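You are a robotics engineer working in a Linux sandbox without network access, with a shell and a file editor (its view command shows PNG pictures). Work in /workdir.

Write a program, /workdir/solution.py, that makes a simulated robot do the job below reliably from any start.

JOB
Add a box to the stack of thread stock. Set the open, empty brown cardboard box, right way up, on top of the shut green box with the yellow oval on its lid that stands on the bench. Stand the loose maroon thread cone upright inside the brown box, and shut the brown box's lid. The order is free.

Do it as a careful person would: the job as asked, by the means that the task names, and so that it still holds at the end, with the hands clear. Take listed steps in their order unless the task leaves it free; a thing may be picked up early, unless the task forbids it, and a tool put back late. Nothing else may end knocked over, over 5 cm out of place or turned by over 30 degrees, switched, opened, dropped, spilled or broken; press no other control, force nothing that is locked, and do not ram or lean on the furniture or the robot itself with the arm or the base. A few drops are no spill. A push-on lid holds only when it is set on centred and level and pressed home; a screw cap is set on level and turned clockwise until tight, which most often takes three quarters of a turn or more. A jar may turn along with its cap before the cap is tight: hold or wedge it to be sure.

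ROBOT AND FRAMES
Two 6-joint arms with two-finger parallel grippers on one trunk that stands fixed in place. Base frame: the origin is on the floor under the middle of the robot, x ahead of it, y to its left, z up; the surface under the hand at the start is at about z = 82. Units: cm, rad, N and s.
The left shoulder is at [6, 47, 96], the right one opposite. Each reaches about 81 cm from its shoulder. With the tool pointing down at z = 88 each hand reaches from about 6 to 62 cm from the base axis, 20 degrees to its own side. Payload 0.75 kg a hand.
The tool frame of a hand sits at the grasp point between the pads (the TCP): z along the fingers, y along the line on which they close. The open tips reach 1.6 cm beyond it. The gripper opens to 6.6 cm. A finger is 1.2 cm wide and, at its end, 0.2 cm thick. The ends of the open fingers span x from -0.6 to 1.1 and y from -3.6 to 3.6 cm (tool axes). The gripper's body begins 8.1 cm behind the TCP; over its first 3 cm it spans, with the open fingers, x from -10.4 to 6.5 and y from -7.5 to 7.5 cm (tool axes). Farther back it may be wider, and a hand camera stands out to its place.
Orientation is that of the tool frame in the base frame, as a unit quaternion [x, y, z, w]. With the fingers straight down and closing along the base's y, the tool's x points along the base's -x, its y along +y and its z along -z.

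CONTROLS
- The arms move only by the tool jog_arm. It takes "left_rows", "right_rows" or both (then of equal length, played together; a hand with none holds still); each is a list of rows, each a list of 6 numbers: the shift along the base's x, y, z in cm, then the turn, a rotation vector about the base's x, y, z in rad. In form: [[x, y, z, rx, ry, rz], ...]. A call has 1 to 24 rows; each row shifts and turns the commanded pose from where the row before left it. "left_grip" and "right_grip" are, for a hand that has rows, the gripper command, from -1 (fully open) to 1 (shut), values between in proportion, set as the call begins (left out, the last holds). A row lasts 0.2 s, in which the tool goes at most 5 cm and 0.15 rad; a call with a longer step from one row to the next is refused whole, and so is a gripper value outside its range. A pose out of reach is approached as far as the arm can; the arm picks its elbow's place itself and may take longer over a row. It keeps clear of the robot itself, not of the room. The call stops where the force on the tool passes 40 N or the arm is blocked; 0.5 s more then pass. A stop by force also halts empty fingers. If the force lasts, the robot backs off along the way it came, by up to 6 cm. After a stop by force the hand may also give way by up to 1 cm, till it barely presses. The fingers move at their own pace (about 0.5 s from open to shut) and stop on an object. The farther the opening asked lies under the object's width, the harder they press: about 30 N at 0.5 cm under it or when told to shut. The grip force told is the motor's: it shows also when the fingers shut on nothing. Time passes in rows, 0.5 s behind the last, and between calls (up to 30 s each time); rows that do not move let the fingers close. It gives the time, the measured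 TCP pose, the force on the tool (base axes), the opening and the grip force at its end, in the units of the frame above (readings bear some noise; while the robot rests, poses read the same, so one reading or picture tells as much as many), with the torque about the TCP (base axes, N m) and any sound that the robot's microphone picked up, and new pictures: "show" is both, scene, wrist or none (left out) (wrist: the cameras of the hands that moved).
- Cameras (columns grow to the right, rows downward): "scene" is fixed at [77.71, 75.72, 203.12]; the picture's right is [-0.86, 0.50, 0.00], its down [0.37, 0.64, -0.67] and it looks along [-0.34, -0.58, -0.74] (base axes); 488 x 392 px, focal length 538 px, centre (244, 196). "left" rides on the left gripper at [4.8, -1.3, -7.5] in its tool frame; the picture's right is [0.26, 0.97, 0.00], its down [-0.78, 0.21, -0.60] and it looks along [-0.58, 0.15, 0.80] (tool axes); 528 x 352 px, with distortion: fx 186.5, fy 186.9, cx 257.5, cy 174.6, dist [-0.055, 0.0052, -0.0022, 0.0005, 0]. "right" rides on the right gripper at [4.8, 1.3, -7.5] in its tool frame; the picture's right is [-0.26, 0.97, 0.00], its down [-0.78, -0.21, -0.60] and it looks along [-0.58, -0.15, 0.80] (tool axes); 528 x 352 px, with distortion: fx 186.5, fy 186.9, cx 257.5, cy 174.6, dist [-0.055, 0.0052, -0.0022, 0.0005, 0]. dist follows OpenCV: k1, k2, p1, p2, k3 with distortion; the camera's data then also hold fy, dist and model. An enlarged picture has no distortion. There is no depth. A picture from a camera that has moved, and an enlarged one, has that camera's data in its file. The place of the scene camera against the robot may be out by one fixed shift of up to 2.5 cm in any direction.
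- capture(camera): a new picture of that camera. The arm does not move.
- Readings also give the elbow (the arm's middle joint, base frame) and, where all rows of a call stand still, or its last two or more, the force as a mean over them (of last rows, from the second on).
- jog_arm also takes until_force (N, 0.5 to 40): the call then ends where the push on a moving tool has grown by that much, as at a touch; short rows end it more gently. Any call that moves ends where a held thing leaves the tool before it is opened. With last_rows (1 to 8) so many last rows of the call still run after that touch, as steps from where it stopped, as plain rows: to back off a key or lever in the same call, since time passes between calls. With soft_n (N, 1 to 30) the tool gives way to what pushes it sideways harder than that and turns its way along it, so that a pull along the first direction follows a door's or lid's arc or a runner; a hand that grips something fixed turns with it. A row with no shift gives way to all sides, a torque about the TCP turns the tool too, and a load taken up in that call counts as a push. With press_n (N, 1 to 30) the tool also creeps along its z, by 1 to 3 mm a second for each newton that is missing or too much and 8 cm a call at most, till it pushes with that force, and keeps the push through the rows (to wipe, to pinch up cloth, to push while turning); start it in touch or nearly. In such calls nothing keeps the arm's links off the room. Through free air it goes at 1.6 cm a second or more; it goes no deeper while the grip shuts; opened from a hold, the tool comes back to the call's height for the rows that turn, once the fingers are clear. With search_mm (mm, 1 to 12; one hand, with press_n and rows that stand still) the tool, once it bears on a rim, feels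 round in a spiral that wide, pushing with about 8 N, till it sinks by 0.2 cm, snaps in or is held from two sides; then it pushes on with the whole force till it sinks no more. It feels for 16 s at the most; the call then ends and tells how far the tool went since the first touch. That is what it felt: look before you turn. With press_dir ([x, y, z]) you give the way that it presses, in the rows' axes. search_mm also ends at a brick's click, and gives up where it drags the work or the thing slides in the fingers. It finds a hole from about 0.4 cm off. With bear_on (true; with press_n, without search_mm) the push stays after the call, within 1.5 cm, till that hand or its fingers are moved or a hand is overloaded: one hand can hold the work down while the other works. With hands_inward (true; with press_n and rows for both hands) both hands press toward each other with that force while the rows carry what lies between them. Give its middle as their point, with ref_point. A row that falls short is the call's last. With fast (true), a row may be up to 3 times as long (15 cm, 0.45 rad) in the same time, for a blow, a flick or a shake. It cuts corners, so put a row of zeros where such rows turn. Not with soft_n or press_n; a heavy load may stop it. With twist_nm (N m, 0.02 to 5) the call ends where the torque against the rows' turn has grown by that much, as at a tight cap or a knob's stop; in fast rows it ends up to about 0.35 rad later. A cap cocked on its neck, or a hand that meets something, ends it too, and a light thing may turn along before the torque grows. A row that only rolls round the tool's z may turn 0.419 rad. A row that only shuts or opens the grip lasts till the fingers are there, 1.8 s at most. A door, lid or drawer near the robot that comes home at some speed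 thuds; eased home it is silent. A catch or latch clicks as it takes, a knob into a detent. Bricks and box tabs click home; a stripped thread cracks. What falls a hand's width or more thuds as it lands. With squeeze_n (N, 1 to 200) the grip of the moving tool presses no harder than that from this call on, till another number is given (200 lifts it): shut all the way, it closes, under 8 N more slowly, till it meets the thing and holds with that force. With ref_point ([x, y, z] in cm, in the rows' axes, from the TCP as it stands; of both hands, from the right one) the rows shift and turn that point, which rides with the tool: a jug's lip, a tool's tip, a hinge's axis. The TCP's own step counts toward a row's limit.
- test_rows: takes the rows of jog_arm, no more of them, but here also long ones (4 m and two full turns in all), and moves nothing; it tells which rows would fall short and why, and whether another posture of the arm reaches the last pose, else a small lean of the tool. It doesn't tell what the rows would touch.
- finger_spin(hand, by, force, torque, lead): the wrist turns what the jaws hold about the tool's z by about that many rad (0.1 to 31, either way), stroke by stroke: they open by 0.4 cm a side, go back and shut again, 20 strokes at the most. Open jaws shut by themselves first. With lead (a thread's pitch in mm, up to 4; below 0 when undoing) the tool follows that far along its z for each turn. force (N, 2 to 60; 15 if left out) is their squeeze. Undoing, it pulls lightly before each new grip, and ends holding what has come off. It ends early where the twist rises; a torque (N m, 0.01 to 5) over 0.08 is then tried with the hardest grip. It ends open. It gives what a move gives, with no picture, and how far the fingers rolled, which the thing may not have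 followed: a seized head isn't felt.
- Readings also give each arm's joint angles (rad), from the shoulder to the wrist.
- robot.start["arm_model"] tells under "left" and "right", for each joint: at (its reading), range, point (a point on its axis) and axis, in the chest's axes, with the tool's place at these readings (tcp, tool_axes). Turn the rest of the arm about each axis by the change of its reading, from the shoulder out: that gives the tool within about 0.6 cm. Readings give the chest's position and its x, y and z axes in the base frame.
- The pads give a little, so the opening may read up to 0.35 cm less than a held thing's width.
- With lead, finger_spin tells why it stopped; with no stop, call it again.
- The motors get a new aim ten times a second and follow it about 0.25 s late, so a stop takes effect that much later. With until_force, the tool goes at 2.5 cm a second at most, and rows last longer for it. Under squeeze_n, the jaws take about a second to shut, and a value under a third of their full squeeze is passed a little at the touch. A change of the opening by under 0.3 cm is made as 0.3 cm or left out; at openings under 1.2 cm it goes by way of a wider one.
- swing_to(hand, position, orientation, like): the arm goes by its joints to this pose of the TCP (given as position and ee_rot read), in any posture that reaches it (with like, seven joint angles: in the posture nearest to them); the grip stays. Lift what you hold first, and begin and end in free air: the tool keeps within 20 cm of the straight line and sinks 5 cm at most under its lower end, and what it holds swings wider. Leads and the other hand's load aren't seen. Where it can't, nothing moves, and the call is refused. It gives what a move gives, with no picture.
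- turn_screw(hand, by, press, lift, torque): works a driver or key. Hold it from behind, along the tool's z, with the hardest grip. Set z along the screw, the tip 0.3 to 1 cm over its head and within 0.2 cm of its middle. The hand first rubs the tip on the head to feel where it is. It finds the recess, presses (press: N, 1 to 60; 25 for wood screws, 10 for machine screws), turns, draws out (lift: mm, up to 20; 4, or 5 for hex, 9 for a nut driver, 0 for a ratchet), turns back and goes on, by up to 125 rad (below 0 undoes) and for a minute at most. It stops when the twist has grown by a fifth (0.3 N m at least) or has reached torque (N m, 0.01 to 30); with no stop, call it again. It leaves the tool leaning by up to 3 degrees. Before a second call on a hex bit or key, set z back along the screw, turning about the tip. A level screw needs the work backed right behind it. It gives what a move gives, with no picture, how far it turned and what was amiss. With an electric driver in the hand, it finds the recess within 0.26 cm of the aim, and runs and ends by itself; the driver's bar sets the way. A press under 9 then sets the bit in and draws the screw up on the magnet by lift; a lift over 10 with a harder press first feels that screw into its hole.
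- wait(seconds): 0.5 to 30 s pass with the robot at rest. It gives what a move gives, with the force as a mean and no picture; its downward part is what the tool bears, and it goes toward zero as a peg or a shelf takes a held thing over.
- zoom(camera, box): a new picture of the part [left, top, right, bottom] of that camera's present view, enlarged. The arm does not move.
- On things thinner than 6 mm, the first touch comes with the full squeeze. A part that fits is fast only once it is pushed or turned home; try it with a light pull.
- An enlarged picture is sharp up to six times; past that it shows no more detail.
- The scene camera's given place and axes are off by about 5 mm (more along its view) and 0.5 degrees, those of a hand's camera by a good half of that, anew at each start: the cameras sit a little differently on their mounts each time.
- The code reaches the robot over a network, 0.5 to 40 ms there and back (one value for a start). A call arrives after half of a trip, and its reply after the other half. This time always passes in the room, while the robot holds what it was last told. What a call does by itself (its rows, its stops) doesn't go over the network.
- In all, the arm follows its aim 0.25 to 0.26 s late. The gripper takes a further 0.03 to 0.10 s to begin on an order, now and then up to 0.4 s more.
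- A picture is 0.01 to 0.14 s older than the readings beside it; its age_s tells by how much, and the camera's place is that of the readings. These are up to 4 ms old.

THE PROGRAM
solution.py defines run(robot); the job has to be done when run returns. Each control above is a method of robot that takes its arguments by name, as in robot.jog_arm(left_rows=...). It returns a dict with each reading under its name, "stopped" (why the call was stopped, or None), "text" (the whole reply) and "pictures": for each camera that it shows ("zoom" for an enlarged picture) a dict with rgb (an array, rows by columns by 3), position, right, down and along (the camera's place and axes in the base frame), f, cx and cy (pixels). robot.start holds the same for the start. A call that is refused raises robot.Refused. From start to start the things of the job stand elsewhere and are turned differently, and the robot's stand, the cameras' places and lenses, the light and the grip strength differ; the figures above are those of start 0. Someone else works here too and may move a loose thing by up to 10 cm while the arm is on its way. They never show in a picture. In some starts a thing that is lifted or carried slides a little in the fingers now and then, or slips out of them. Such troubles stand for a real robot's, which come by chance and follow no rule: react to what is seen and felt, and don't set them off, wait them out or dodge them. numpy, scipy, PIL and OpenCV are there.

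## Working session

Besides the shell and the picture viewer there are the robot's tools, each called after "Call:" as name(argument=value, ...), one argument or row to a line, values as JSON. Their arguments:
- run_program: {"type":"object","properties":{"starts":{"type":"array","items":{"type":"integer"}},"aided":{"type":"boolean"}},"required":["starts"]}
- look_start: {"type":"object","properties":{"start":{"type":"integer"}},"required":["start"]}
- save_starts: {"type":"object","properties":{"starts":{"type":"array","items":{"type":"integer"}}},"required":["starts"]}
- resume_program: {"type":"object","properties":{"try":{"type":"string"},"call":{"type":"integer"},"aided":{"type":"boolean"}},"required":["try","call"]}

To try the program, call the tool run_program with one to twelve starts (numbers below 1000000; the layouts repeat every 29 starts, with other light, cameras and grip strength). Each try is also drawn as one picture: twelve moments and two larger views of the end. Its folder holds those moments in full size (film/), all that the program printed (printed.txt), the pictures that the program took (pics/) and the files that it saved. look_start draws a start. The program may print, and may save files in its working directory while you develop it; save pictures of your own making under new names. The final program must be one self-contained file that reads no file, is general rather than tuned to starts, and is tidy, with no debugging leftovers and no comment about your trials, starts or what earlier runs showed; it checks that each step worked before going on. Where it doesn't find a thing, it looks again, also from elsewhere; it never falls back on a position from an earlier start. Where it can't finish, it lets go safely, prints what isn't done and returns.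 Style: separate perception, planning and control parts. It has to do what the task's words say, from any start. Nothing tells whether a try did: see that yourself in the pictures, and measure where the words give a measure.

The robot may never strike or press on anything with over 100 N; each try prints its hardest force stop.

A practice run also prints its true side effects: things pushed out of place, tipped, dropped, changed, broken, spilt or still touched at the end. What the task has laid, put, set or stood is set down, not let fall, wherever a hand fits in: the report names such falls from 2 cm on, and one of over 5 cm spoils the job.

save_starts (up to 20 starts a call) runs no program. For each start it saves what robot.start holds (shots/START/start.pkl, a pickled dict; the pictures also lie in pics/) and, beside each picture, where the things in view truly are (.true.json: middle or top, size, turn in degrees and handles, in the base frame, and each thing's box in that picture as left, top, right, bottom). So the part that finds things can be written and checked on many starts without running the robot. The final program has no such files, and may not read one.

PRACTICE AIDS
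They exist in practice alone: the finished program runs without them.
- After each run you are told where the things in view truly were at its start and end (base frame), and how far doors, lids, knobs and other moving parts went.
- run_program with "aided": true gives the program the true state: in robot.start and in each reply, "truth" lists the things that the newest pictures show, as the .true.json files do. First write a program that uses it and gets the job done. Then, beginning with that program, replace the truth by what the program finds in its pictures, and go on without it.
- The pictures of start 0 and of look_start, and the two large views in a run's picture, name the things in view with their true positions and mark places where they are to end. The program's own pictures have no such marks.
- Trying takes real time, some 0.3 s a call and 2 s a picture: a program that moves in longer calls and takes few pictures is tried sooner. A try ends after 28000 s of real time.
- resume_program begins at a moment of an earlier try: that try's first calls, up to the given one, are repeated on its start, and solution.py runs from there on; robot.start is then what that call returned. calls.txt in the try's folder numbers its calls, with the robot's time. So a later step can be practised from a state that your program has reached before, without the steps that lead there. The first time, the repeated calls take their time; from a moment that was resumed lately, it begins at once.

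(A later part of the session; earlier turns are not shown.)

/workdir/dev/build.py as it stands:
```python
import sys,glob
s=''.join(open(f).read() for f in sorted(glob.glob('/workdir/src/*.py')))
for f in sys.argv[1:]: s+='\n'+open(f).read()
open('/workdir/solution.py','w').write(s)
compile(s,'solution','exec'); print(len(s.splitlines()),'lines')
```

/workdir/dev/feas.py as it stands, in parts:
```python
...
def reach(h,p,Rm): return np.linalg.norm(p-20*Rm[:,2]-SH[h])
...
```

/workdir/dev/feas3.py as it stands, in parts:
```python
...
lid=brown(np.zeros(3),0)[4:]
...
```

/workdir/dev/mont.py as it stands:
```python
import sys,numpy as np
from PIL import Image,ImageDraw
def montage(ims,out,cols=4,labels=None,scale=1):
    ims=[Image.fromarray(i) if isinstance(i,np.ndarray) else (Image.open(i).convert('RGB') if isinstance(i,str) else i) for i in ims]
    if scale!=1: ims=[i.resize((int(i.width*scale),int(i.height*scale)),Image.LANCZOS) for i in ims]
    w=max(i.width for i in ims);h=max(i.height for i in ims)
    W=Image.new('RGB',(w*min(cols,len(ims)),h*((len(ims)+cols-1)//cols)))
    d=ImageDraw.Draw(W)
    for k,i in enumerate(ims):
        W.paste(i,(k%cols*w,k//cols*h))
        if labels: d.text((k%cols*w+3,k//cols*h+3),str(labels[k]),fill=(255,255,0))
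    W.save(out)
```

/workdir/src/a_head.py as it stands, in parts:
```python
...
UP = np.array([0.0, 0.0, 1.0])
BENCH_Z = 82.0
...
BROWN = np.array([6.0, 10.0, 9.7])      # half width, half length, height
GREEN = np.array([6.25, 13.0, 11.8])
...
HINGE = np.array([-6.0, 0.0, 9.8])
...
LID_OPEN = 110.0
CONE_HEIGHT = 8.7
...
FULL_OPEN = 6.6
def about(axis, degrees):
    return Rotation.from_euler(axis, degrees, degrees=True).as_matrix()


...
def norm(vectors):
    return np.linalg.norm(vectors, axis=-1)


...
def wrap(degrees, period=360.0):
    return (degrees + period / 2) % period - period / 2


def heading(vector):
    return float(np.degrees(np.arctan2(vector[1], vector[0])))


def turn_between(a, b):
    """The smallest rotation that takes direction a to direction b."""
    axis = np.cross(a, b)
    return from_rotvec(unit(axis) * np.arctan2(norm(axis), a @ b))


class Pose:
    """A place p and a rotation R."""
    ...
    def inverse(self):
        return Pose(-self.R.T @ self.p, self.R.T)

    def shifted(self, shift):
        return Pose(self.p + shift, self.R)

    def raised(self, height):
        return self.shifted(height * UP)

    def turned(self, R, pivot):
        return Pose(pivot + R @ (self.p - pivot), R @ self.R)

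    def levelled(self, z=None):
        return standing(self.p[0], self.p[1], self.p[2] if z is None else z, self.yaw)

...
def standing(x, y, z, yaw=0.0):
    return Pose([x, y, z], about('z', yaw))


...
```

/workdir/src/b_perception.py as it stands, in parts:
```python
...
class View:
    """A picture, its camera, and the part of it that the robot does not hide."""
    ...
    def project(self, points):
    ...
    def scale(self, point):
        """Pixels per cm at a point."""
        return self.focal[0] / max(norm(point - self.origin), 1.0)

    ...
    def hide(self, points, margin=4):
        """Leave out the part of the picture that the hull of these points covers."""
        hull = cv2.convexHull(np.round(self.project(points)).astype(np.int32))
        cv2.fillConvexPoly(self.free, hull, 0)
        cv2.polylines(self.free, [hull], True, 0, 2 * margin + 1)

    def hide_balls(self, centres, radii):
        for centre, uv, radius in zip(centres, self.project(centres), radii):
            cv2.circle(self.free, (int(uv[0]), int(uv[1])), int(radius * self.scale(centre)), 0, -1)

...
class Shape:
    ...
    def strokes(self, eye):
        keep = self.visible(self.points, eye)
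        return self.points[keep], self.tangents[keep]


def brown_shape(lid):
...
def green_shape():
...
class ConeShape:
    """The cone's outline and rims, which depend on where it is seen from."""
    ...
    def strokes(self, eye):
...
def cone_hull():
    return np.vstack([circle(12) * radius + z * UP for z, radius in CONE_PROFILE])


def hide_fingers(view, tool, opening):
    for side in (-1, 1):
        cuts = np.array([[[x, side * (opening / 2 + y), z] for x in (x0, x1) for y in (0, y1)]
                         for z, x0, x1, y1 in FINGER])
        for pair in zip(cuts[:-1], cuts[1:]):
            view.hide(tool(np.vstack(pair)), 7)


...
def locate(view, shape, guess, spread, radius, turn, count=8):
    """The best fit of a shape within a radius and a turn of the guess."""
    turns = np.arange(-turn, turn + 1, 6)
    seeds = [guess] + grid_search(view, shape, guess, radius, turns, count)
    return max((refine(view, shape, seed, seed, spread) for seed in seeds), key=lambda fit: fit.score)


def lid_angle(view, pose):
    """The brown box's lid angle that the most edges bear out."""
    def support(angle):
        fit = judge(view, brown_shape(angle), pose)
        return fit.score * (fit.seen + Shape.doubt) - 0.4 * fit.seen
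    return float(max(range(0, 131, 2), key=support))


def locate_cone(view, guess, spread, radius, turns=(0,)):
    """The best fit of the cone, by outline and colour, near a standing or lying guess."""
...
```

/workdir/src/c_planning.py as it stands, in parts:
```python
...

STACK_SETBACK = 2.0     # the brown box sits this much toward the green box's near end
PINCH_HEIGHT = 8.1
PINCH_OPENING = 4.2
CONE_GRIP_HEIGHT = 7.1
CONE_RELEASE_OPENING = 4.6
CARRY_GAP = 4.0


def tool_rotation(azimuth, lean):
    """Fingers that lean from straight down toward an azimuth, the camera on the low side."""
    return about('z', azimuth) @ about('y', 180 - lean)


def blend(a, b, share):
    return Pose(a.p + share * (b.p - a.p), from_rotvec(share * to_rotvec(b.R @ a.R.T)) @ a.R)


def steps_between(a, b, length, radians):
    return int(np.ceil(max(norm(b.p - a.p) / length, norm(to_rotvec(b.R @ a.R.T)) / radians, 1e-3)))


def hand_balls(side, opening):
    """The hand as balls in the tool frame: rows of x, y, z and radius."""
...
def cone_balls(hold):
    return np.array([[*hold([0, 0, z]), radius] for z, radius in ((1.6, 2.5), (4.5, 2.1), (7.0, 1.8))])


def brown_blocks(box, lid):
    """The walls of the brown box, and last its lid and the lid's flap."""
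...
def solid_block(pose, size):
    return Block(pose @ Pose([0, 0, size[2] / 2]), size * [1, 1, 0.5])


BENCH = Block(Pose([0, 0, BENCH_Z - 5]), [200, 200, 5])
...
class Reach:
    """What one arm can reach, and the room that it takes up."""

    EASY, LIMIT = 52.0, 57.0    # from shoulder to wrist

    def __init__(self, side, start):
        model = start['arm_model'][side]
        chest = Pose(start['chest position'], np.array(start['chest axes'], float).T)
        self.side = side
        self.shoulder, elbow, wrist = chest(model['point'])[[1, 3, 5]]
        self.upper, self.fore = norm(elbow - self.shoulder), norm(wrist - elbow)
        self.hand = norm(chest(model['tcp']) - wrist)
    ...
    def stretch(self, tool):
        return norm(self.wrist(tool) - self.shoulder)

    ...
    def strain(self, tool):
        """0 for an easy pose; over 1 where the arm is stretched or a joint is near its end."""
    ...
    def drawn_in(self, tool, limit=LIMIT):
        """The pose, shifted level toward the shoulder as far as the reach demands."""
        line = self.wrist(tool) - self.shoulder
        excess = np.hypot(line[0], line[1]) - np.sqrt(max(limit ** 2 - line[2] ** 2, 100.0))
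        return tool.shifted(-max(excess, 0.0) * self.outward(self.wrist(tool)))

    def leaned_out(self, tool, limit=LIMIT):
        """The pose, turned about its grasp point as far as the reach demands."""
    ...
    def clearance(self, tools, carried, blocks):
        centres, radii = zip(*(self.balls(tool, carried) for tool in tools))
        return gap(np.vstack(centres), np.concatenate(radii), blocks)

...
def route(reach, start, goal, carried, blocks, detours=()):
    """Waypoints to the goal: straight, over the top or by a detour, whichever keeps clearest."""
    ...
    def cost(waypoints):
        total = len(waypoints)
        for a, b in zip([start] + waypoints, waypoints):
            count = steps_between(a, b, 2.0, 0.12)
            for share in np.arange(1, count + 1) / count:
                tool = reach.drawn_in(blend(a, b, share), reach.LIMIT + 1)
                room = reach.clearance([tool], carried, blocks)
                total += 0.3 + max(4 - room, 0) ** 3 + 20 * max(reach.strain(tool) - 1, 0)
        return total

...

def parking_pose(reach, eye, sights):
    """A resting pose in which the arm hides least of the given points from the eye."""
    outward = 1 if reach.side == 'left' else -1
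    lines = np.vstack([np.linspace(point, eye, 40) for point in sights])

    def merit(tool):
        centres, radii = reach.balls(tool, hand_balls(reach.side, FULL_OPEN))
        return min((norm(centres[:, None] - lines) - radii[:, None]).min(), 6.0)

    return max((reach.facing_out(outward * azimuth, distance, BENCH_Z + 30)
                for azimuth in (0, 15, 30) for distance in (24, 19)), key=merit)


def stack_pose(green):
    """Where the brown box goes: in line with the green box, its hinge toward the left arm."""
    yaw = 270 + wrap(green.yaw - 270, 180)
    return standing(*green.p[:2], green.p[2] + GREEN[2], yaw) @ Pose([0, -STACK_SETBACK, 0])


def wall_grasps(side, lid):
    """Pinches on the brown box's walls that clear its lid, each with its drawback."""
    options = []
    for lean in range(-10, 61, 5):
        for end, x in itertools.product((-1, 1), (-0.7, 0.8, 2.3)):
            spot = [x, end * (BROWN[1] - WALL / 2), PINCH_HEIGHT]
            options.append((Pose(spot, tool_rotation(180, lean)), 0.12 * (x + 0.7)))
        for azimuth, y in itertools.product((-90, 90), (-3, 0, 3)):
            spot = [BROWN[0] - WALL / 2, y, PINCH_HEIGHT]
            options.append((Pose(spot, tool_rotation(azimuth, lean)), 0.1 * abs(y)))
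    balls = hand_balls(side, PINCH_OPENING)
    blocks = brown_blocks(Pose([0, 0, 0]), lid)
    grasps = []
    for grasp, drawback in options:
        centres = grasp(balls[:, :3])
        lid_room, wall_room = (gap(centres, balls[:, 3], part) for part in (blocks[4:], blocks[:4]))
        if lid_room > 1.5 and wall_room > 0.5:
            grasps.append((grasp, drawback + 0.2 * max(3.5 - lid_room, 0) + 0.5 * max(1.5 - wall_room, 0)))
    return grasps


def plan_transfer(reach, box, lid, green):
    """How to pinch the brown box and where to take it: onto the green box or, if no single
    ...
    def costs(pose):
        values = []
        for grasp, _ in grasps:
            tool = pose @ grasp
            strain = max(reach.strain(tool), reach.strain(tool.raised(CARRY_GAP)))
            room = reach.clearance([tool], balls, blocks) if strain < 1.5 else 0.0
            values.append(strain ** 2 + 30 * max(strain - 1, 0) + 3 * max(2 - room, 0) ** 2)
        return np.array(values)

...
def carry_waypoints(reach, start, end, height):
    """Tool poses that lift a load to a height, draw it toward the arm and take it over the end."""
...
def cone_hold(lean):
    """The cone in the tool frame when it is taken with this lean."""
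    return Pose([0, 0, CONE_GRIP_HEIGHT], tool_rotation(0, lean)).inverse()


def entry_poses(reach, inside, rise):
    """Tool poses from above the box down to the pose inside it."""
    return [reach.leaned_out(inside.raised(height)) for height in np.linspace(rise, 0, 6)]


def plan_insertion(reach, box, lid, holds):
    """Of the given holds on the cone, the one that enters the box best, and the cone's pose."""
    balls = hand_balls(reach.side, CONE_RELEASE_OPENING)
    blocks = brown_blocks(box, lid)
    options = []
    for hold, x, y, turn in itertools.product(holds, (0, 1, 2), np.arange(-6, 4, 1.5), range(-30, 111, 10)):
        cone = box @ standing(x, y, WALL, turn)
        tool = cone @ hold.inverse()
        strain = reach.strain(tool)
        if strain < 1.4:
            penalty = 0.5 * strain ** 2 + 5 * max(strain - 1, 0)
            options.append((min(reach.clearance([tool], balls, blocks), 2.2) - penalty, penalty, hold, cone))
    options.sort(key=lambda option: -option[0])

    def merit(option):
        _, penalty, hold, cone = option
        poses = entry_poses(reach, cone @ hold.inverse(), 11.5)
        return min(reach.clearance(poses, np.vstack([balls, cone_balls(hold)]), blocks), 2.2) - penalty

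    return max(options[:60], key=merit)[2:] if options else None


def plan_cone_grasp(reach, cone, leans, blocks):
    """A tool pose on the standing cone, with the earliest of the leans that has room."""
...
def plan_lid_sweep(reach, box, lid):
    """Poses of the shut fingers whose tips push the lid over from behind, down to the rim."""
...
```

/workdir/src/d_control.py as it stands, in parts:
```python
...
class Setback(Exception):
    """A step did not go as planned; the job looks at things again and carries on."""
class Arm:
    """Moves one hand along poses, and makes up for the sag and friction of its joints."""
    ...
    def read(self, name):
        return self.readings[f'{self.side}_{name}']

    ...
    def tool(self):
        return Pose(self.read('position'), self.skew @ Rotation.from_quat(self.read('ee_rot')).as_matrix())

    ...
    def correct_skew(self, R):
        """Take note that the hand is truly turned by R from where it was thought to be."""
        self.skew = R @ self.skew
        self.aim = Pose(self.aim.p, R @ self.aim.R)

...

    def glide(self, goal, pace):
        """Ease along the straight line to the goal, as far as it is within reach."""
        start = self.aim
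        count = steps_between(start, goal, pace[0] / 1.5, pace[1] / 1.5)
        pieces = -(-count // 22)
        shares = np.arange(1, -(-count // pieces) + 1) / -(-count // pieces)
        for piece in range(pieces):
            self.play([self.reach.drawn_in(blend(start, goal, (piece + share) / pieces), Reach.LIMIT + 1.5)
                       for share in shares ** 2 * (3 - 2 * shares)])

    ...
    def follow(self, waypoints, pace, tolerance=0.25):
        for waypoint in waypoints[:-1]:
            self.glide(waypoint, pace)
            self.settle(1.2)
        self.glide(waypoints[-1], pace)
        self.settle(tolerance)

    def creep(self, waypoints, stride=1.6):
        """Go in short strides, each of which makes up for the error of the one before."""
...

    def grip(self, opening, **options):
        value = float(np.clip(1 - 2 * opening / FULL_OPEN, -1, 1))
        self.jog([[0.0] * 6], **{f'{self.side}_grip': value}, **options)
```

```bash
cd /workdir; python - <<'E'
p='src/c_planning.py'; s=open(p).read()
s=s.replace("STACK_SETBACK = 2.0 ","STACK_SETBACK = 2.3 ").replace("PINCH_HEIGHT = 8.1","PINCH_HEIGHT = 8.3").replace("CONE_RELEASE_OPENING = 4.6","CONE_RELEASE_OPENING = 4.4")
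s=s.replace("itertools.product((-1, 1), (-0.7, 0.8, 2.3))","itertools.product((-1, 1), (-2.7, -2.0, -1.3, -0.6, 0.8))").replace("0.12 * (x + 0.7)","0.12 * abs(x + 0.7)")
s=s.replace("lid_room > 1.5 and wall_room > 0.5","lid_room > 1.5 and wall_room > 0.35")
s=s.replace('''            strain = max(reach.strain(tool), reach.strain(tool.raised(CARRY_GAP)))
''','''            strain = max(reach.strain(tool), reach.strain(tool.raised(CARRY_GAP - 1)))
''')
s=s.replace("reach.LIMIT + 1)","reach.UTMOST)").replace("    EASY, LIMIT = 52.0, 57.0    # from shoulder to wrist","    EASY, LIMIT, UTMOST = 52.0, 57.0, 58.2      # from shoulder to wrist")
s=s.replace('''def parking_pose(''','''def viewing_poses(reach, spot, azimuths):
    """Poses high over the bench from which the hand's camera takes in the place round a spot."""
    poses = []
    for azimuth in azimuths:
        place = spot * [1, 1, 0] + about('z', azimuth) @ [-13, 0, BENCH_Z + 30]
        poses.append(reach.drawn_in(Pose(place, tool_rotation(azimuth, 18)), reach.EASY + 2))
    return [pose for pose in poses if reach.strain(pose) < 1]


def pinch_viewpoint(reach, pinch, blocks):
    """A pose above and behind a pinch from which the whole box is seen."""
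    azimuth = heading(np.cross(pinch.R[:, 1], UP))
    place = pinch.p + about('z', azimuth) @ [-9, 0, 13]
    balls = hand_balls(reach.side, FULL_OPEN)
    for _ in range(8):
        pose = reach.drawn_in(Pose(place, tool_rotation(azimuth, 28)), reach.LIMIT - 1)
        if reach.clearance([pose], balls, blocks) > 3.5:
            break
        place = place + 1.5 * UP
    return pose


def parking_pose(''')
open(p,'w').write(s)
p='src/d_control.py'; s=open(p).read()
s=s.replace("Reach.LIMIT + 1.5","Reach.UTMOST")
s=s.replace('''    def glide(self, goal, pace):
        """Ease along the straight line to the goal, as far as it is within reach."""
        start = self.aim
        count = steps_between(start, goal, pace[0] / 1.5, pace[1] / 1.5)
        pieces = -(-count // 22)
        shares = np.arange(1, -(-count // pieces) + 1) / -(-count // pieces)
''','''    def glide(self, goal, pace):
        """Ease along the straight line to the goal, as far as it is within reach."""
        start = self.aim
        count = steps_between(start, goal, pace[0] / 1.5, pace[1] / 1.5)
        pieces = int(np.ceil(count / 22))
        shares = np.linspace(0, 1, int(np.ceil(count / pieces)) + 1)[1:]
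''')
s=s.replace('''    def grip(self''','''    def set_down(self, goal, beyond):
        """Lower the hand to the goal, and up to so far beyond it, till it meets something.
        Tells whether it did."""
        self.creep([goal.raised(min(1.2, self.aim.p[2] - goal.p[2]))], 1.2)
        while self.aim.p[2] > goal.p[2] - beyond - 0.5:
            self.glide(self.aim.raised(-0.5), self.FINE)
            if self.error()[2] < -0.6:
                return True
        return False

    def ease_off(self):
        """Stop pressing down."""
        self.glide(self.aim.raised(max(-self.error()[2] - 0.15, 0)), self.FINE)

    def grip(self''')
open(p,'w').write(s)
E
cat > src/bb_eyes.py <<'E'

class Eyes:
    """Takes pictures and finds the things of the job in them."""

    FOUND = 0.42    # the least score of a fit that is believed

    def __init__(self, robot, arms):
        self.robot, self.arms = robot, arms
        self.wide = View(robot.start['pictures']['scene'])
        self.scene_error = np.zeros(3)

    def correct_scene(self, error):
        """Take note that things appear shifted by this much more in the scene camera."""
        self.scene_error = self.scene_error + error
        self.wide.origin = self.wide.origin - error

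    def scene(self, centre, radius):
        size = self.wide.size
        half = np.minimum(radius * self.wide.scale(centre) * size / size[1], size / 2)
        middle = np.clip(self.wide.project(centre), half, size - half)
        box = np.clip(np.r_[middle - half, middle + half], 0, np.r_[size, size])
        picture = self.robot.zoom(camera='scene', box=box.tolist())['pictures']['zoom']
        view = View(picture, Pose(-self.scene_error))
        for arm in self.arms:
            centres, radii = arm.reach.balls(arm.tool, hand_balls(arm.side, arm.opening))
            view.hide_balls(centres, radii + 0.8)
        return view

    def wrist(self, arm, cone_hold=None):
        picture = self.robot.capture(camera=arm.side)['pictures'][arm.side]
        view = View(picture, Pose([0, 0, 0]).turned(arm.skew, arm.tool.p))
        hide_fingers(view, arm.tool, arm.opening)
        if cone_hold is not None:
            view.hide((arm.tool @ cone_hold)(cone_hull()), 8)
        return view

    @staticmethod
    def spread(view, height=1.0):
        """How far a standing thing may seem off its level and tilted in this view."""
        tilt = 0.7 if view.dist is None else 3.5
        return [5, 5, height, tilt, tilt, 10]

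    def believed(self, fit):
        return fit.pose if fit.score >= self.FOUND else None

    def track(self, view, shape, guess, radius, turn, spread=None):
        """Find a box near a guess, and make sure that no better fit lies next to it."""
        spread = spread or self.spread(view)
        fit = locate(view, shape, guess, spread, radius, turn, 8 + int(radius + turn / 20))
        if norm(fit.pose.p - guess.p) > radius / 2:
            again = locate(view, shape, Pose([*fit.pose.p[:2], guess.p[2]], fit.pose.R), spread, 6, 12)
            fit = max(fit, again, key=lambda candidate: candidate.score)
        return fit

    def search_scene(self, shape, spots, levels, turn):
        """Search round some spots for a box, and confirm the best fit in a close picture."""
        fits = []
        for x, y in spots:
            view = self.scene(np.array([x, y, BENCH_Z + 8]), 38)
            fits += [self.track(view, shape, standing(x, y, z, 270), 24, turn, self.spread(view, 2.0))
                     for z in levels]
            if max(fit.score for fit in fits) > 0.6:
                break
        guess = max(fits, key=lambda fit: fit.score).pose
        view = self.scene(guess([0, 0, 8]), 22)
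        return self.believed(self.track(view, shape, guess, 7, 18, self.spread(view, 2.0)))

    def level_by(self, arm, seen):
        """Correct a hand's skew by a thing that stands level; gives the thing's pose after that."""
        R = turn_between(seen.R[:, 2], UP)
        arm.correct_skew(R)
        return seen.turned(R, arm.tool.p)

    def standing_cone(self, view, place, radius):
        return self.believed(locate_cone(view, Pose(place), self.spread(view, 0.7), radius))

    def held_cone(self, arm, hold):
        """The cone's pose in the tool frame, or None if it is not in the fingers."""
        fit = locate_cone(self.wrist(arm), arm.tool @ hold, [1, 1, 1, 6, 6, 6], 1.5)
        return arm.tool.inverse() @ fit.pose if self.believed(fit) else None

E
cat > src/e_job.py <<'E'

# ======================================================================================
# The job
# ======================================================================================

class Job:
    """Takes up the cone, stacks the box, stands the cone in it and shuts the lid. The cone comes
    first, as the open lid of the stacked box may overhang the place where it stands."""

    ROUNDS = 24

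    def __init__(self, robot):
        self.left, self.right = Arm(robot, 'left'), Arm(robot, 'right')
        self.eyes = Eyes(robot, (self.left, self.right))
        self.green = self.box = self.cone = None
        self.lid = LID_OPEN
        self.cone_hold = self.box_hold = self.box_goal = None
        self.cone_inside = False

    # ---- getting about

    def obstacles(self):
        blocks = [BENCH]
        if self.green is not None:
            blocks.append(solid_block(self.green, GREEN))
        if self.box is not None and self.box_hold is None:
            blocks += brown_blocks(self.box, self.lid)
        if self.cone is not None and self.cone_hold is None:
            blocks.append(solid_block(self.cone, np.array([2.0, 2.0, CONE_HEIGHT])))
        return blocks

    def travel(self, arm, goal, detours=(), tolerance=0.3):
        balls, pace = hand_balls(arm.side, arm.opening), Arm.FREE
        if arm is self.left and self.cone_hold is not None:
            balls, pace = np.vstack([balls, cone_balls(self.cone_hold)]), Arm.CARRY
        arm.follow(route(arm.reach, arm.aim, goal, balls, self.obstacles(), detours), pace, tolerance)

    def park(self, arm):
        sights = [thing([0, y, z]) for thing in (self.green, self.box) if thing is not None
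                  for y in (-10, 0, 10) for z in (5, 20)]
        sights = sights or [[x, y, BENCH_Z + 8] for x in (35, 55) for y in (-25, -5, 15)]
        goal = parking_pose(arm.reach, self.eyes.wide.origin, sights)
        if norm(goal.p - arm.aim.p) > 1:
            self.travel(arm, goal, tolerance=1.5)

    # ---- finding things

    def search_by_hand(self, shape, spots, levels, turn):
        for x, y in spots:
            arm = self.left if y > 5 and self.cone_hold is None else self.right
            spot = np.array([x, y, BENCH_Z])
            for pose in viewing_poses(arm.reach, spot, [heading(spot - arm.reach.shoulder)]):
                self.travel(arm, pose, tolerance=1)
                view = self.eyes.wrist(arm)
                fit = max((self.eyes.track(view, shape, standing(x, y, z, 270), 20, turn) for z in levels),
                          key=lambda candidate: candidate.score)
                if fit.score > 0.52:
                    return self.eyes.level_by(arm, fit.pose)
        return None

    def search(self, name, shape, spots, levels, turn):
        pose = (self.eyes.search_scene(shape, spots, levels, turn)
                or self.search_by_hand(shape, spots, levels, turn))
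        if pose is None:
            raise Setback(f'the {name} box is not to be seen')
        return pose

    def survey(self):
        """Find both boxes without knowing anything about their places."""
        for arm in (self.left, self.right):
            self.park(arm)
        green = self.search('green', green_shape(), [(48, 5), (48, -30), (48, 40)], [BENCH_Z], 90)
        x, y = green.p[:2]
        box = self.search('brown', brown_shape(self.lid), [(x + 5, y - 28), (x + 5, y + 28)], [BENCH_Z], 180)
        height = np.clip((green.p[2] + box.p[2]) / 2 - BENCH_Z, -3, 3)
        self.eyes.correct_scene(height * UP)
        self.green, self.box = green.levelled(BENCH_Z), box.levelled(BENCH_Z)

    def look_at_green(self, view):
        view.hide(self.box(np.array(list(itertools.product((-6, 6), (-10, 10), (0.5, 9.7))))), 0)
        return self.eyes.believed(self.eyes.track(view, green_shape(), self.green, 11, 24))

    def refresh(self):
        """Bring the places of both boxes up to date."""
        view = self.eyes.scene(self.box([0, 0, 7]), 27)
        shape = brown_shape(self.lid)
        box = self.eyes.believed(self.eyes.track(view, shape, self.box, 12, 42))
        if box is None:
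            box = self.search('brown', shape, [self.box.p[:2], self.green.p[:2] + [5, -28]],
                              [BENCH_Z, BENCH_Z + GREEN[2]], 180)
        else:
            self.lid = lid_angle(view, box)
        on_top = box.p[2] > BENCH_Z + GREEN[2] / 2
        self.box = box.levelled(BENCH_Z + on_top * GREEN[2])
        green = self.look_at_green(self.eyes.scene(self.green([0, 0, 7]), 24))
        if green is not None:
            self.green = green.levelled(BENCH_Z)

    def stacked(self):
        """Whether the brown box stands squarely on the green one."""
        offset = self.green.inverse()(self.box.p)
        return (offset[2] > GREEN[2] / 2 and abs(offset[0]) < 1.8 and abs(offset[1]) < 4.5
                and abs(wrap(self.box.yaw - self.green.yaw, 180)) < 12)

    def find_cone(self):
        arm, centre = self.left, self.green.p + [0, 22, 0]
        for shift, azimuth in (([0, 0, 0], 0), ([0, 0, 0], -60), ([0, 20, 0], -20), ([15, 0, 0], -30),
                               ([-8, -12, 0], -50)):
            for pose in viewing_poses(arm.reach, centre + shift, [azimuth]):
                self.travel(arm, pose, tolerance=1)
                view = self.eyes.wrist(arm)
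                cone = self.eyes.standing_cone(view, centre + shift, 22)
                self.align_scene(arm, view)
                if cone is not None:
                    return cone
        raise Setback('the cone is not to be seen')

    def align_scene(self, arm, view):
        """Use a hand's sight of the green box to take out the scene camera's sideways error."""
        fit = self.eyes.track(view, green_shape(), self.green, 5, 12)
        if fit.score > 0.55 and not self.eyes.scene_error[:2].any():
            error = 0.7 * (self.green.p - self.eyes.level_by(arm, fit.pose).p) * [1, 1, 0]
            if norm(error) < 3:
                self.eyes.correct_scene(error)
                self.green, self.box = self.green.shifted(-error), self.box.shifted(-error)

    # ---- the cone

    def take_cone(self):
        arm = self.left
        arm.grip(FULL_OPEN)
        self.cone = self.find_cone()
        holds = [cone_hold(lean) for lean in range(10, 46, 5)]
        plan = plan_insertion(arm.reach, stack_pose(self.green), LID_OPEN, holds)
        lean = 10 + 5 * holds.index(plan[0]) if plan else 25
        blocks = self.obstacles()[:-1]

        def planned():
            foot = self.cone([0, 0, CONE_GRIP_HEIGHT]) - CONE_GRIP_HEIGHT * UP
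            return plan_cone_grasp(arm.reach, foot, [lean, lean + 7, lean - 7], blocks)

        def look(radius):
            seen = self.eyes.standing_cone(self.eyes.wrist(arm), [*self.cone.p[:2], BENCH_Z], radius)
            if seen is None:
                self.cone = None
                raise Setback('the cone is no longer where it was')
            shift = seen([0, 0, CONE_GRIP_HEIGHT]) - self.cone([0, 0, CONE_GRIP_HEIGHT])
            self.cone = seen
            return shift

        self.travel(arm, arm.reach.drawn_in(planned().raised(13)), tolerance=1)
        look(12)
        for _ in range(4):
            grasp = planned()
            self.travel(arm, grasp.raised(6))
            shift = look(12)
            if norm(shift[:2]) < 1.5:
                break
        else:
            raise Setback('the cone does not stay in its place')
        grasp = grasp.shifted(shift)
        arm.creep([grasp.raised(4.5), grasp.raised(1.5)])
        shift = look(4)
        if norm(shift) > 1.5:
            raise Setback('the cone is not between the fingers')
        arm.creep([grasp.shifted(shift)], 0.9)
        arm.grip(0, squeeze_n=18)
        if not 2.8 < arm.opening < 4.8:
            raise Setback('the fingers missed the cone')
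        self.cone_hold = arm.tool.inverse() @ Pose(self.cone.p, about('z', heading(np.cross(grasp.R[:, 1], UP))))
        arm.creep([arm.aim.raised(3)])
        self.check_cone()
        arm.follow([arm.reach.drawn_in(arm.aim.raised(9))], Arm.CARRY, 1)

    def check_cone(self):
        """Measure how the cone sits in the fingers."""
        hold = self.eyes.held_cone(self.left, self.cone_hold) if self.left.opening > 1 else None
        if hold is None:
            raise Setback('the cone is not in the fingers')
        self.cone_hold = Pose(hold.p, turn_between(self.cone_hold.R[:, 2], hold.R[:, 2]) @ self.cone_hold.R)

    def hold_cone_aside(self):
        spot = self.green.p + [-5, 31, 12]
        pose = standing(*spot, heading(spot - self.left.reach.shoulder)) @ self.cone_hold.inverse()
        if norm(pose.p - self.left.aim.p) > 3:
            self.travel(self.left, pose, tolerance=1.5)

    def see_box(self, arm, radius, turn):
        """The standing brown box as this hand's camera shows it, or None."""
        view = self.eyes.wrist(arm, self.cone_hold if arm is self.left else None)
        seen = self.eyes.believed(self.eyes.track(view, brown_shape(self.lid), self.box, radius, turn))
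        return seen and self.eyes.level_by(arm, seen)

    def put_cone(self):
        arm = self.left
        self.check_cone()
        plan = plan_insertion(arm.reach, self.box, self.lid, [self.cone_hold])
        if plan is None:
            raise Setback('the inside of the box is out of reach')
        spot = self.box.inverse() @ plan[1]

        def entry():
            return entry_poses(arm.reach, self.box @ spot @ self.cone_hold.inverse(), ENTRY_RISE)

        self.travel(arm, doorstep(arm.reach, self.box, entry()[0]), around_lid(self.box, arm.aim, entry()[0]))
        self.box = self.see_box(arm, 4, 12) or self.box
        arm.follow([entry()[0]], Arm.CARRY)
        self.check_cone()
        seen = self.see_box(arm, 3, 12)
        if seen is None or norm(seen.p - self.box.p) > 3:
            raise Setback('the box is not under the cone')
        self.box = seen
        poses = entry()
        arm.follow([poses[0]], Arm.FINE)
        arm.creep(poses[1:-1])
        arm.set_down(poses[-1], 0.2)
        arm.ease_off()
        self.cone = arm.tool @ self.cone_hold
        arm.grip(CONE_RELEASE_OPENING)
        self.cone_hold = None
        arm.creep(poses[-2:2:-1], 1.2)
        arm.creep(poses[2:1:-1])
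        seen = self.eyes.standing_cone(self.eyes.wrist(arm), self.cone.p, 4)
        arm.creep(poses[1::-1], 2.5)
        arm.follow([doorstep(arm.reach, self.box, poses[0])], Arm.CARRY, 1)
        if seen is None:
            raise Setback('the cone does not stand in the box')
        self.cone_inside = True

    # ---- the box

    def take_box(self):
        arm = self.right
        grasp, goal = plan_transfer(arm.reach, self.box, self.lid, self.green)
        planned = self.box
        arm.grip(FULL_OPEN)
        self.travel(arm, pinch_viewpoint(arm.reach, self.box @ grasp, self.obstacles()), tolerance=1)
        self.box = self.see_box(arm, 12, 42) or self.box
        for _ in range(3):
            if norm(self.box.p - planned.p) > 4 or abs(wrap(self.box.yaw - planned.yaw)) > 18:
                raise Setback('the brown box has been moved')
            before = (self.box @ grasp).p
            self.travel(arm, arm.reach.drawn_in((self.box @ grasp).raised(6), Reach.UTMOST))
            arm.grip(PINCH_OPENING)
            seen = self.see_box(arm, 6, 18)
            if seen is None:
                raise Setback('the brown box is not under the hand')
            self.box = seen
            if norm((seen @ grasp).p - before) < 1.8:
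                break
        pinch = self.box @ grasp
        arm.creep([pinch.raised(4.5), pinch.raised(1)])
        arm.creep([pinch], 0.6)
        arm.grip(0)
        if not self.pinching():
            raise Setback('the fingers missed the wall of the box')
        self.box_hold, self.box_goal = grasp.inverse(), goal

    def pinching(self):
        return 0.08 < self.right.opening < 1.0

    def see_held_box(self):
        """Measure in the scene camera where the carried box hangs."""
        arm = self.right
        if not self.pinching():
            raise Setback('the box is not in the fingers')
        guess = arm.tool @ self.box_hold
        view = self.eyes.scene(guess([0, 0, 3]), 25)
        seen = self.eyes.believed(self.eyes.track(view, brown_shape(self.lid), guess, 4, 12, [3, 3, 1, 5, 5, 8]))
        self.box = seen or guess
        self.box_hold = arm.tool.inverse() @ self.box
        return view

    def put_box(self):
        arm, goal = self.right, self.box_goal
        on_top = goal.p[2] > BENCH_Z + 1
        end = goal @ self.box_hold.inverse()
        waypoints = carry_waypoints(arm.reach, arm.aim, end, end.p[2] + CARRY_GAP)
        arm.follow(waypoints, Arm.CARRY, 0.5)
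        for _ in range(2 if on_top else 0):
            view = self.see_held_box()
            green = self.look_at_green(view)
            if green is not None:
                self.green = green.levelled(BENCH_Z)
                goal = stack_pose(self.green)
            end = goal @ self.box_hold.inverse()
            shift = norm((end.p - arm.tool.p)[:2])
            arm.follow([end.raised(CARRY_GAP - 1)], Arm.FINE)
            if shift < 1.5:
                break
        arm.set_down(end, 1.5)
        arm.ease_off()
        self.box = (arm.tool @ self.box_hold).levelled(goal.p[2])
        arm.grip(PINCH_OPENING)
        self.box_hold = None
        arm.creep([arm.aim.raised(5.5)])
        self.park(arm)

    # ---- the lid

    def shut_lid(self):
        arm = self.left
        arm.grip(0)
        poses = plan_lid_sweep(arm.reach, self.box, self.lid)
        behind = poses[0].shifted(self.box.R @ [-3, 0, 1])
        self.travel(arm, behind, around_lid(self.box, arm.aim, behind))
        arm.creep(poses, 2.0)
        tip = poses[-1]([0, 0, 1.6])
        arm.set_down(poses[-1].raised(self.box.p[2] + HINGE[2] + 0.5 - tip[2]), 1.5)
        self.lid = 0.0
        arm.creep([arm.aim.raised(5)], 2.5)
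        self.park(arm)

    # ---- the whole

    def step(self):
        """Do the next thing that is to be done; tells whether the job is finished."""
        if self.box is None:
            self.survey()
        elif self.box_hold is not None:
            self.put_box()
        elif self.cone_hold is None and not self.cone_inside:
            self.take_cone()
        else:
            if self.cone_hold is not None:
                self.hold_cone_aside()
            self.refresh()
            if not self.stacked() and self.lid > 80:
                self.take_box()
            elif not self.cone_inside:
                self.put_cone()
            elif self.lid > 4:
                self.shut_lid()
            else:
                return True
        return False

    def recover(self):
        """Make sure of what the hands hold, and take empty hands out of the way."""
        if self.box_hold is not None and not self.pinching():
            self.box, self.box_hold = (self.right.tool @ self.box_hold).levelled(BENCH_Z), None
        if self.cone_hold is not None and self.left.opening < 1:
            self.cone = self.cone_hold = None
        for arm, hold in ((self.left, self.cone_hold), (self.right, self.box_hold)):
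            if hold is None:
                arm.grip(PINCH_OPENING if arm is self.right else max(arm.opening, CONE_RELEASE_OPENING))
                if arm.aim.p[2] < BENCH_Z + 26:
                    arm.creep([arm.aim.raised(6)], 2.0)
                self.park(arm)

    def run(self):
        troubled = False
        for _ in range(self.ROUNDS):
            try:
                if troubled:
                    self.recover()
                troubled = False
                if self.step():
                    print('Done: the brown box stands shut on the green box, with the cone in it.')
                    return
            except Setback as setback:
                print(f'Setback: {setback}')
                troubled = True
        print('Not done.')


def run(robot):
    Job(robot).run()
E
python - <<'E'
p='/workdir/src/c_planning.py'; s=open(p).read()
s=s.replace("CARRY_GAP = 4.0\n","CARRY_GAP = 4.0\nENTRY_RISE = 11.5\n").replace("hold.inverse(), 11.5)","hold.inverse(), ENTRY_RISE)")
s=s.replace('''def plan_insertion(''','''def doorstep(reach, box, above):
    """A pose just outside the box's near end, from which the hand comes in past the lid."""
    x, _, z = box.inverse()(above.p)
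    return reach.leaned_out(Pose(box([x + 1, -BROWN[1] - 7, z + 1]), above.R))


def around_lid(box, start, goal):
    """Detours that lead round the near end of the open lid."""
    corners = [[(-15, -21, 20)], [(-15, -21, 20), (-3, -21, 20)], [(-7, -21, 20)], [(-5, -20, 24), (-15, -19, 22)]]
    return [[Pose(box(corner), blend(start, goal, (k + 1) / (len(way) + 1)).R) for k, corner in enumerate(way)]
            for way in corners]


def plan_insertion(''')
open(p,'w').write(s)
E
cat > dev/trace.py <<'E'
# ---- dev tracing
import pickle as _pk, time as _tm, traceback as _tb
_run=run
def run(robot):
    np.set_printoptions(precision=1,suppress=True,linewidth=200)
    F=open('trace.txt','w'); REC=[]; S={'n':0,'truth':{},'clock':0,'calls':0}
    def log(*a): print('%3d %3.0f'%(S['calls'],S['clock']),*a,file=F,flush=True)
    def note(T):
        for t in T or []:
            if t['name']=='old empty box': S['truth']['B']=t
            if t['name']=='Tajuleem box of red thread' or (t['name'].startswith('top of the Taj')): S['truth']['G']=t
            if t['name']=='thread cone' and t['size'][2]<9: S['truth']['C']=t
    def tr(k):
        t=S['truth'].get(k)
        return '' if t is None else '%s* %s y%s t%s'%(k,np.array(t.get('centre',t.get('top'))),t.get('yaw'),t.get('tilt',''))
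    class Proxy:
        start=robot.start; Refused=robot.Refused
        def __getattr__(s,name):
            f=getattr(robot,name)
            def g(**k):
                r=f(**k); S['calls']+=1; S['clock']=r.get('clock',S['clock']); note(r.get('truth'))
                if r.get('pictures'): S['pic']=list(r['pictures'].values())[0]
                if name=='jog_arm':
                    h='left' if 'left_rows' in k else 'right'
                    print(S['calls'],h,len(k[h+'_rows']),np.array(r[h+'_position']),np.array(r[h+'_force']),r[h+'_width'],r[h+'_joint angles'],r['stopped'] or '',file=J,flush=True)
                    if h+'_grip' in k: log('  grip',h,'%.2f'%k[h+'_grip'],'->',r[h+'_width'],r[h+'_gripper_force'])
                    if r['stopped']: log('  STOPPED',r['stopped'])
                    snd=[l for l in r['text'].splitlines() if 'sound' in l.lower() or 'thud' in l or 'click' in l]
                    if snd: log('  SOUND',snd)
                return r
            return g
    J=open('jogs.txt','w'); note(robot.start.get('truth'))
    def record(view,shape,fit,kind,guess):
        im=np.clip(view.rgb*1.3,0,255).astype(np.uint8); m=view.free==0; im[m]=im[m]//2+np.array([0,0,50],np.uint8)
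        P,T=shape.strokes(fit.pose.inverse()(view.origin))
        for a,b in zip(view.project(fit.pose(P-.2*T)),view.project(fit.pose(P+.2*T))):
            if np.abs(a).max()<2000: cv2.line(im,tuple((a*16).astype(int)),tuple((b*16).astype(int)),(0,255,255),1,cv2.LINE_AA,4)
        S['n']+=1
        cv2.putText(im,'%d %s %.2f'%(S['n'],kind,fit.score),(4,16),0,.55,(255,255,0),2)
        cv2.imwrite('fit%02d.jpg'%S['n'],im[...,::-1])
        REC.append(dict(n=S['n'],kind=kind,pic=S['pic'],origin=view.origin,axes=view.axes,free=view.free>0,guess=(guess.p,guess.R),fit=(fit.pose.p,fit.pose.R,fit.score),truth=dict(S['truth'])))
        mid={'B':4.85,'G':11.8,'C':4.35}[kind]
        log('  fit%02d'%S['n'],kind,'scene' if view.dist is None else 'wrist','%.2f/%d'%(fit.score,fit.seen),fit.pose([0,0,mid]),'y%.0f t%.1f'%(fit.pose.yaw,fit.pose.tilt),'d',fit.pose.p-guess.p,tr(kind))
    G=globals()
    otrack=Eyes.track
    def track(self,view,shape,guess,*a,**k):
        fit=otrack(self,view,shape,guess,*a,**k); record(view,shape,fit,'G' if np.abs(shape.points[:,1]).max()>12 else 'B',guess); return fit
    Eyes.track=track
    ocone=G['locate_cone']
    def lc(view,guess,*a,**k):
        fit=ocone(view,guess,*a,**k); record(view,ConeShape(),fit,'C',guess); return fit
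    G['locate_cone']=lc
    def wrapm(cls,name,after=None):
        o=getattr(cls,name)
        def m(self,*a,**k):
            if not after: log(name)
            try: r=o(self,*a,**k)
            except Setback as e:
                if not getattr(e,'logged',0): log('SETBACK',e); e.logged=1
                raise
            if after: log(' ',name,after(self,r,a))
            return r
        setattr(cls,name,m)
    for n in [n for n in vars(Job) if n.split('_')[0] in('survey','take','put','shut','recover','right','stand','nudge','give','turn')]: wrapm(Job,n)
    wrapm(Job,'refresh',lambda s,r,a:'lid %.0f off %s yaw %.0f'%(s.lid,s.green.inverse()(s.box.p),wrap(s.box.yaw-s.green.yaw,180)))
    wrapm(Job,'check_cone',lambda s,r,a:'grip point %s lean %.0f'%(s.cone_hold.inverse().p,np.degrees(np.arccos(-s.cone_hold.R[2,2]))))
    wrapm(Arm,'set_down',lambda s,r,a:'%s at %.1f stretch %.1f lean %.0f F%s'%(r,s.tool.p[2]-a[0].p[2],s.reach.stretch(s.tool),np.degrees(np.arccos(-s.tool.R[2,2])),np.array(s.read('force'))))
    t0=_tm.process_time()
    try: _run(Proxy())
    except Exception: log(_tb.format_exc()); raise
    finally:
        log('END cpu %.0f'%(_tm.process_time()-t0)); _pk.dump(REC,open('rec.pkl','wb'))
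E
cat > dev/fits.py <<'E'
import sys,glob;sys.path.insert(0,'/workdir/dev')
from mont import *
d=sorted(glob.glob('/workdir/runs/*'+sys.argv[1]))[-1]
fs=sorted(glob.glob(d+'/fit*.jpg'))
if len(sys.argv)>2: fs=[d+'/fit%02d.jpg'%int(n) for n in sys.argv[2:]]
montage(fs,'/workdir/pics/z.png',cols=6 if len(fs)>12 else (4 if len(fs)>6 else 3),scale=.6 if len(fs)>12 else .85)
E
python dev/build.py dev/trace.py; cd dev; python t5.py | cut -c1-170 | sed -n '2,4p;6p;17p;25p;30,40p'
```

```text
1431 lines
1 G[50. 10.] y142 | [5.8 0. ] t20 a-89 52.2/46.9 ->[  0. -29.] 180 | [-2.  -9.8] t60 a180 48.2/56.2 ->[-2.3  0. ] 270  0.8s
2 G[50.  5.] y127 | [5.8 0. ] t24 a-89 52.0/42.8 ->[  0. -29.] 160 | [-1.3 -9.8] t50 a180 51.6/54.7 ->[-2.3  0. ] 270  0.9s
3 G[45. 15.] y230 | [-1.3 -9.8] t34 a180 53.5/43.3 ->[  0. -24.] 280 | [-2.  -9.8] t60 a180 39.3/57.5 ->[-2.3  0. ] 270  1.6s
5 G[45. 10.] y134 | [5.8 0. ] t15 a-89 51.5/44.2 ->[  0. -29.] 160 | [-2.  -9.8] t60 a180 51.5/53.6 ->[-2.3  0. ] 270  0.9s
16 G[40.  0.] y104 | [-2.   9.8] t60 a180 42.7/55.9 ->[-2.3  0. ] 270  0.1s
24 G[50. 10.] y253 | [-2.  -9.8] t60 a180 45.6/56.2 ->[-2.3  0. ] 270  0.1s
(40, 0) lean 25 [ 2.  -1.5  0.4] az -60 reach 54.4 clear [2.09 0.97 0.85 1.1  1.1  0.61] toplean 35 0.6s | lid [ 2.1 -1.  13.2] -90 45 53.6
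(40, 5) lean 10 [ 1.  -3.   0.4] az -60 reach 54.3 clear [2.89 1.83 1.86 2.1  2.1  1.33] toplean 21 0.7s | lid [ 2.1 -1.  13.2] -90 45 50.7
(45, 0) lean 45 [ 0.  -6.   0.4] az -0 reach 53.5 clear [2.93 1.5  1.1  1.1  0.43 0.21] toplean 48 0.5s | lid [ 1.97 -3.   13.05] -90 52 53.3
(45, 5) lean 10 [ 1.  -3.   0.4] az -60 reach 57.0 clear [2.26 1.42 1.35 1.34 1.87 1.33] toplean 28 0.7s | lid [ 2.1 -1.  13.2] -90 45 53.9
(45, 10) lean 10 [ 1.  -3.   0.4] az -60 reach 53.6 clear [3.03 2.   2.03 2.1  2.1  1.33] toplean 19 0.7s | lid [ 2.1 -1.  13.2] -90 45 51.6
(45, 15) lean 10 [ 1.  -1.5  0.4] az -60 reach 51.4 clear [3.32 2.34 2.1  2.1  2.1  1.35] toplean 13 0.7s | lid [ 2.1 -1.  13.2] -90 45 49.8
(50, 0) lean 45 [ 0.  -6.   0.4] az -0 reach 55.2 clear [2.61 1.56 1.27 1.15 0.43 0.21] toplean 52 0.4s | lid [ 1.89 -1.36 12.87] -75 60 52.9
(50, 5) lean 40 [ 0.  -6.   0.4] az -0 reach 52.1 clear [2.83 1.4  1.1  1.1  0.72 0.24] toplean 41 0.5s | lid [ 2.01 -1.33 13.05] -75 52 52.6
(50, 10) lean 10 [ 1.  -3.   0.4] az -60 reach 56.7 clear [2.41 1.52 1.43 1.52 1.9  1.33] toplean 28 0.7s | lid [ 2.1 -3.  13.2] -90 45 53.7
(52, -2) lean 45 [ 1.  -6.   0.4] az -10 reach 56.6 clear [ 1.02  0.36  0.31  0.78  0.36 -0.03] toplean 56 0.3s | lid [ 1.89 -5.36 12.87] -75 60 52.8
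```

Call:
run_program(
  starts=[14,2],
  aided=true,
)

```text
start 14: the program ran to its end; ended at 162 s after 145 calls; force stops 0; side effects: none; picture: runs/011_start14/film.png
truly, at the start (base frame, cm): old empty box middle [48.8, -17.5, 86.8], turned -157.0 degrees; top of the Tajuleem box of red thread top [45.0, 5.0, 93.8], turned -90.0 degrees; thread cone middle [43.1, 36.3, 86.4], turned -16.0 degrees; heap box top [48.8, -17.5, 82.3], turned -157.0 degrees; lid middle [56.3, -14.4, 98.0], turned to 110.0 degrees (shut 0.0, open 130.0); lid middle [45.0, 4.4, 93.6], turned to -0.0 degrees (shut 0.0, open 130.0); Tajuleem box of red thread middle [45.0, 5.0, 87.7], turned -90.0 degrees
truly, at the end (base frame, cm): old empty box middle [42.5, 5.0, 98.6], turned -90.0 degrees; top of the Tajuleem box of red thread top [45.0, 4.9, 93.8], turned -90.0 degrees; thread cone middle [37.8, 3.6, 98.5], turned -55.0 degrees; heap box top [42.5, 5.0, 94.1], turned -90.0 degrees; lid middle [42.4, 4.4, 103.6], turned to -0.0 degrees (shut 0.0, open 130.0); rubber stamp middle [56.0, 38.0, 85.9], turned -90.0 degrees; index card middle [55.5, 53.5, 82.1], turned -90.0 degrees; nail brush middle [57.0, 69.0, 83.7], turned -90.0 degrees; stationery drawer middle [44.6, -43.0, 70.2], slid to 0.0 (shut 0.0, open 32.0)
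truly, parts that move: lid turns from 0 (shut) to 130 (open) degrees: 110 at the start, 110 to 110 on the way, 110 at the end; lid turns from 0 (shut) to 130 (open) degrees: -0 at the start, -0 to -0 on the way, -0 at the end; lid turns from 0 (shut) to 130 (open) degrees: 110 at the start, -0 to 110 on the way, -0 at the end; stationery drawer slides from 0 (shut) to 320 (open) mm: 0 at the start, 0 to 0 on the way, 0 at the end; supplies drawer slides from 0 (shut) to 320 (open) mm: 0 at the start, 0 to 0 on the way, 0 at the end; shop scale tare button slides from 0 (shut) to 2 (open) mm: -0 at the start, -0 to -0 on the way, -0 at the end; sample drawer slides from 0 (shut) to 320 (open) mm: 0 at the start, 0 to 0 on the way, 0 at the end; lid turns from 0 (shut) to 130 (open) degrees: 110.1 at the start, 110.1 to 110.1 on the way, 110.1 at the end
Done: the brown box stands shut on the green box, with the cone in it.

start 2: the program ran to its end; ended at 217 s after 196 calls; force stops 0; side effects: rack box cone tipped; heap box tipped; picture: runs/011_start2/film.png
truly, at the start (base frame, cm): old empty box middle [61.5, -27.1, 86.8], turned 127.0 degrees; top of the Tajuleem box of red thread top [50.0, 5.0, 93.8], turned -90.0 degrees; thread cone middle [41.3, 20.1, 86.4], turned 101.0 degrees; lid middle [66.4, -33.7, 98.0], turned to 110.0 degrees (shut 0.0, open 130.0); thread cone middle [40.0, 7.6, 87.7], turned -90.0 degrees; lid middle [50.0, 4.4, 93.6], turned to -0.0 degrees (shut 0.0, open 130.0); Tajuleem box of red thread middle [50.0, 5.0, 87.7], turned -90.0 degrees
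truly, at the end (base frame, cm): old empty box middle [48.5, -14.7, 88.0], turned 96.0 degrees; top of the Tajuleem box of red thread top [50.0, 5.0, 93.8], turned -90.0 degrees; thread cone middle [47.8, -21.2, 84.1], turned -43.0 degrees; heap box top [47.9, -10.2, 88.0], turned 96.0 degrees; lid middle [50.2, -25.9, 95.7], turned to 105.5 degrees (shut 0.0, open 130.0)
truly, parts that move: lid turns from 0 (shut) to 130 (open) degrees: 110 at the start, 110 to 110 on the way, 110 at the end; lid turns from 0 (shut) to 130 (open) degrees: -0 at the start, -0 to -0 on the way, -0 at the end; lid turns from 0 (shut) to 130 (open) degrees: 110 at the start, 105.5 to 110 on the way, 105.5 at the end; sample drawer slides from 0 (shut) to 320 (open) mm: 0 at the start, 0 to 0 on the way, 0 at the end; supplies drawer slides from 0 (shut) to 320 (open) mm: 0 at the start, 0 to 0 on the way, 0 at the end; stationery drawer slides from 0 (shut) to 320 (open) mm: 0 at the start, 0 to 0 on the way, 0 at the end; lid turns from 0 (shut) to 130 (open) degrees: 110.8 at the start, 110.8 to 110.8 on the way, 110.8 at the end; lid turns from 0 (shut) to 130 (open) degrees: 110.8 at the start, 110.8 to 110.8 on the way, 110.8 at the end
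Done: the brown box stands shut on the green box, with the cone in it.
```

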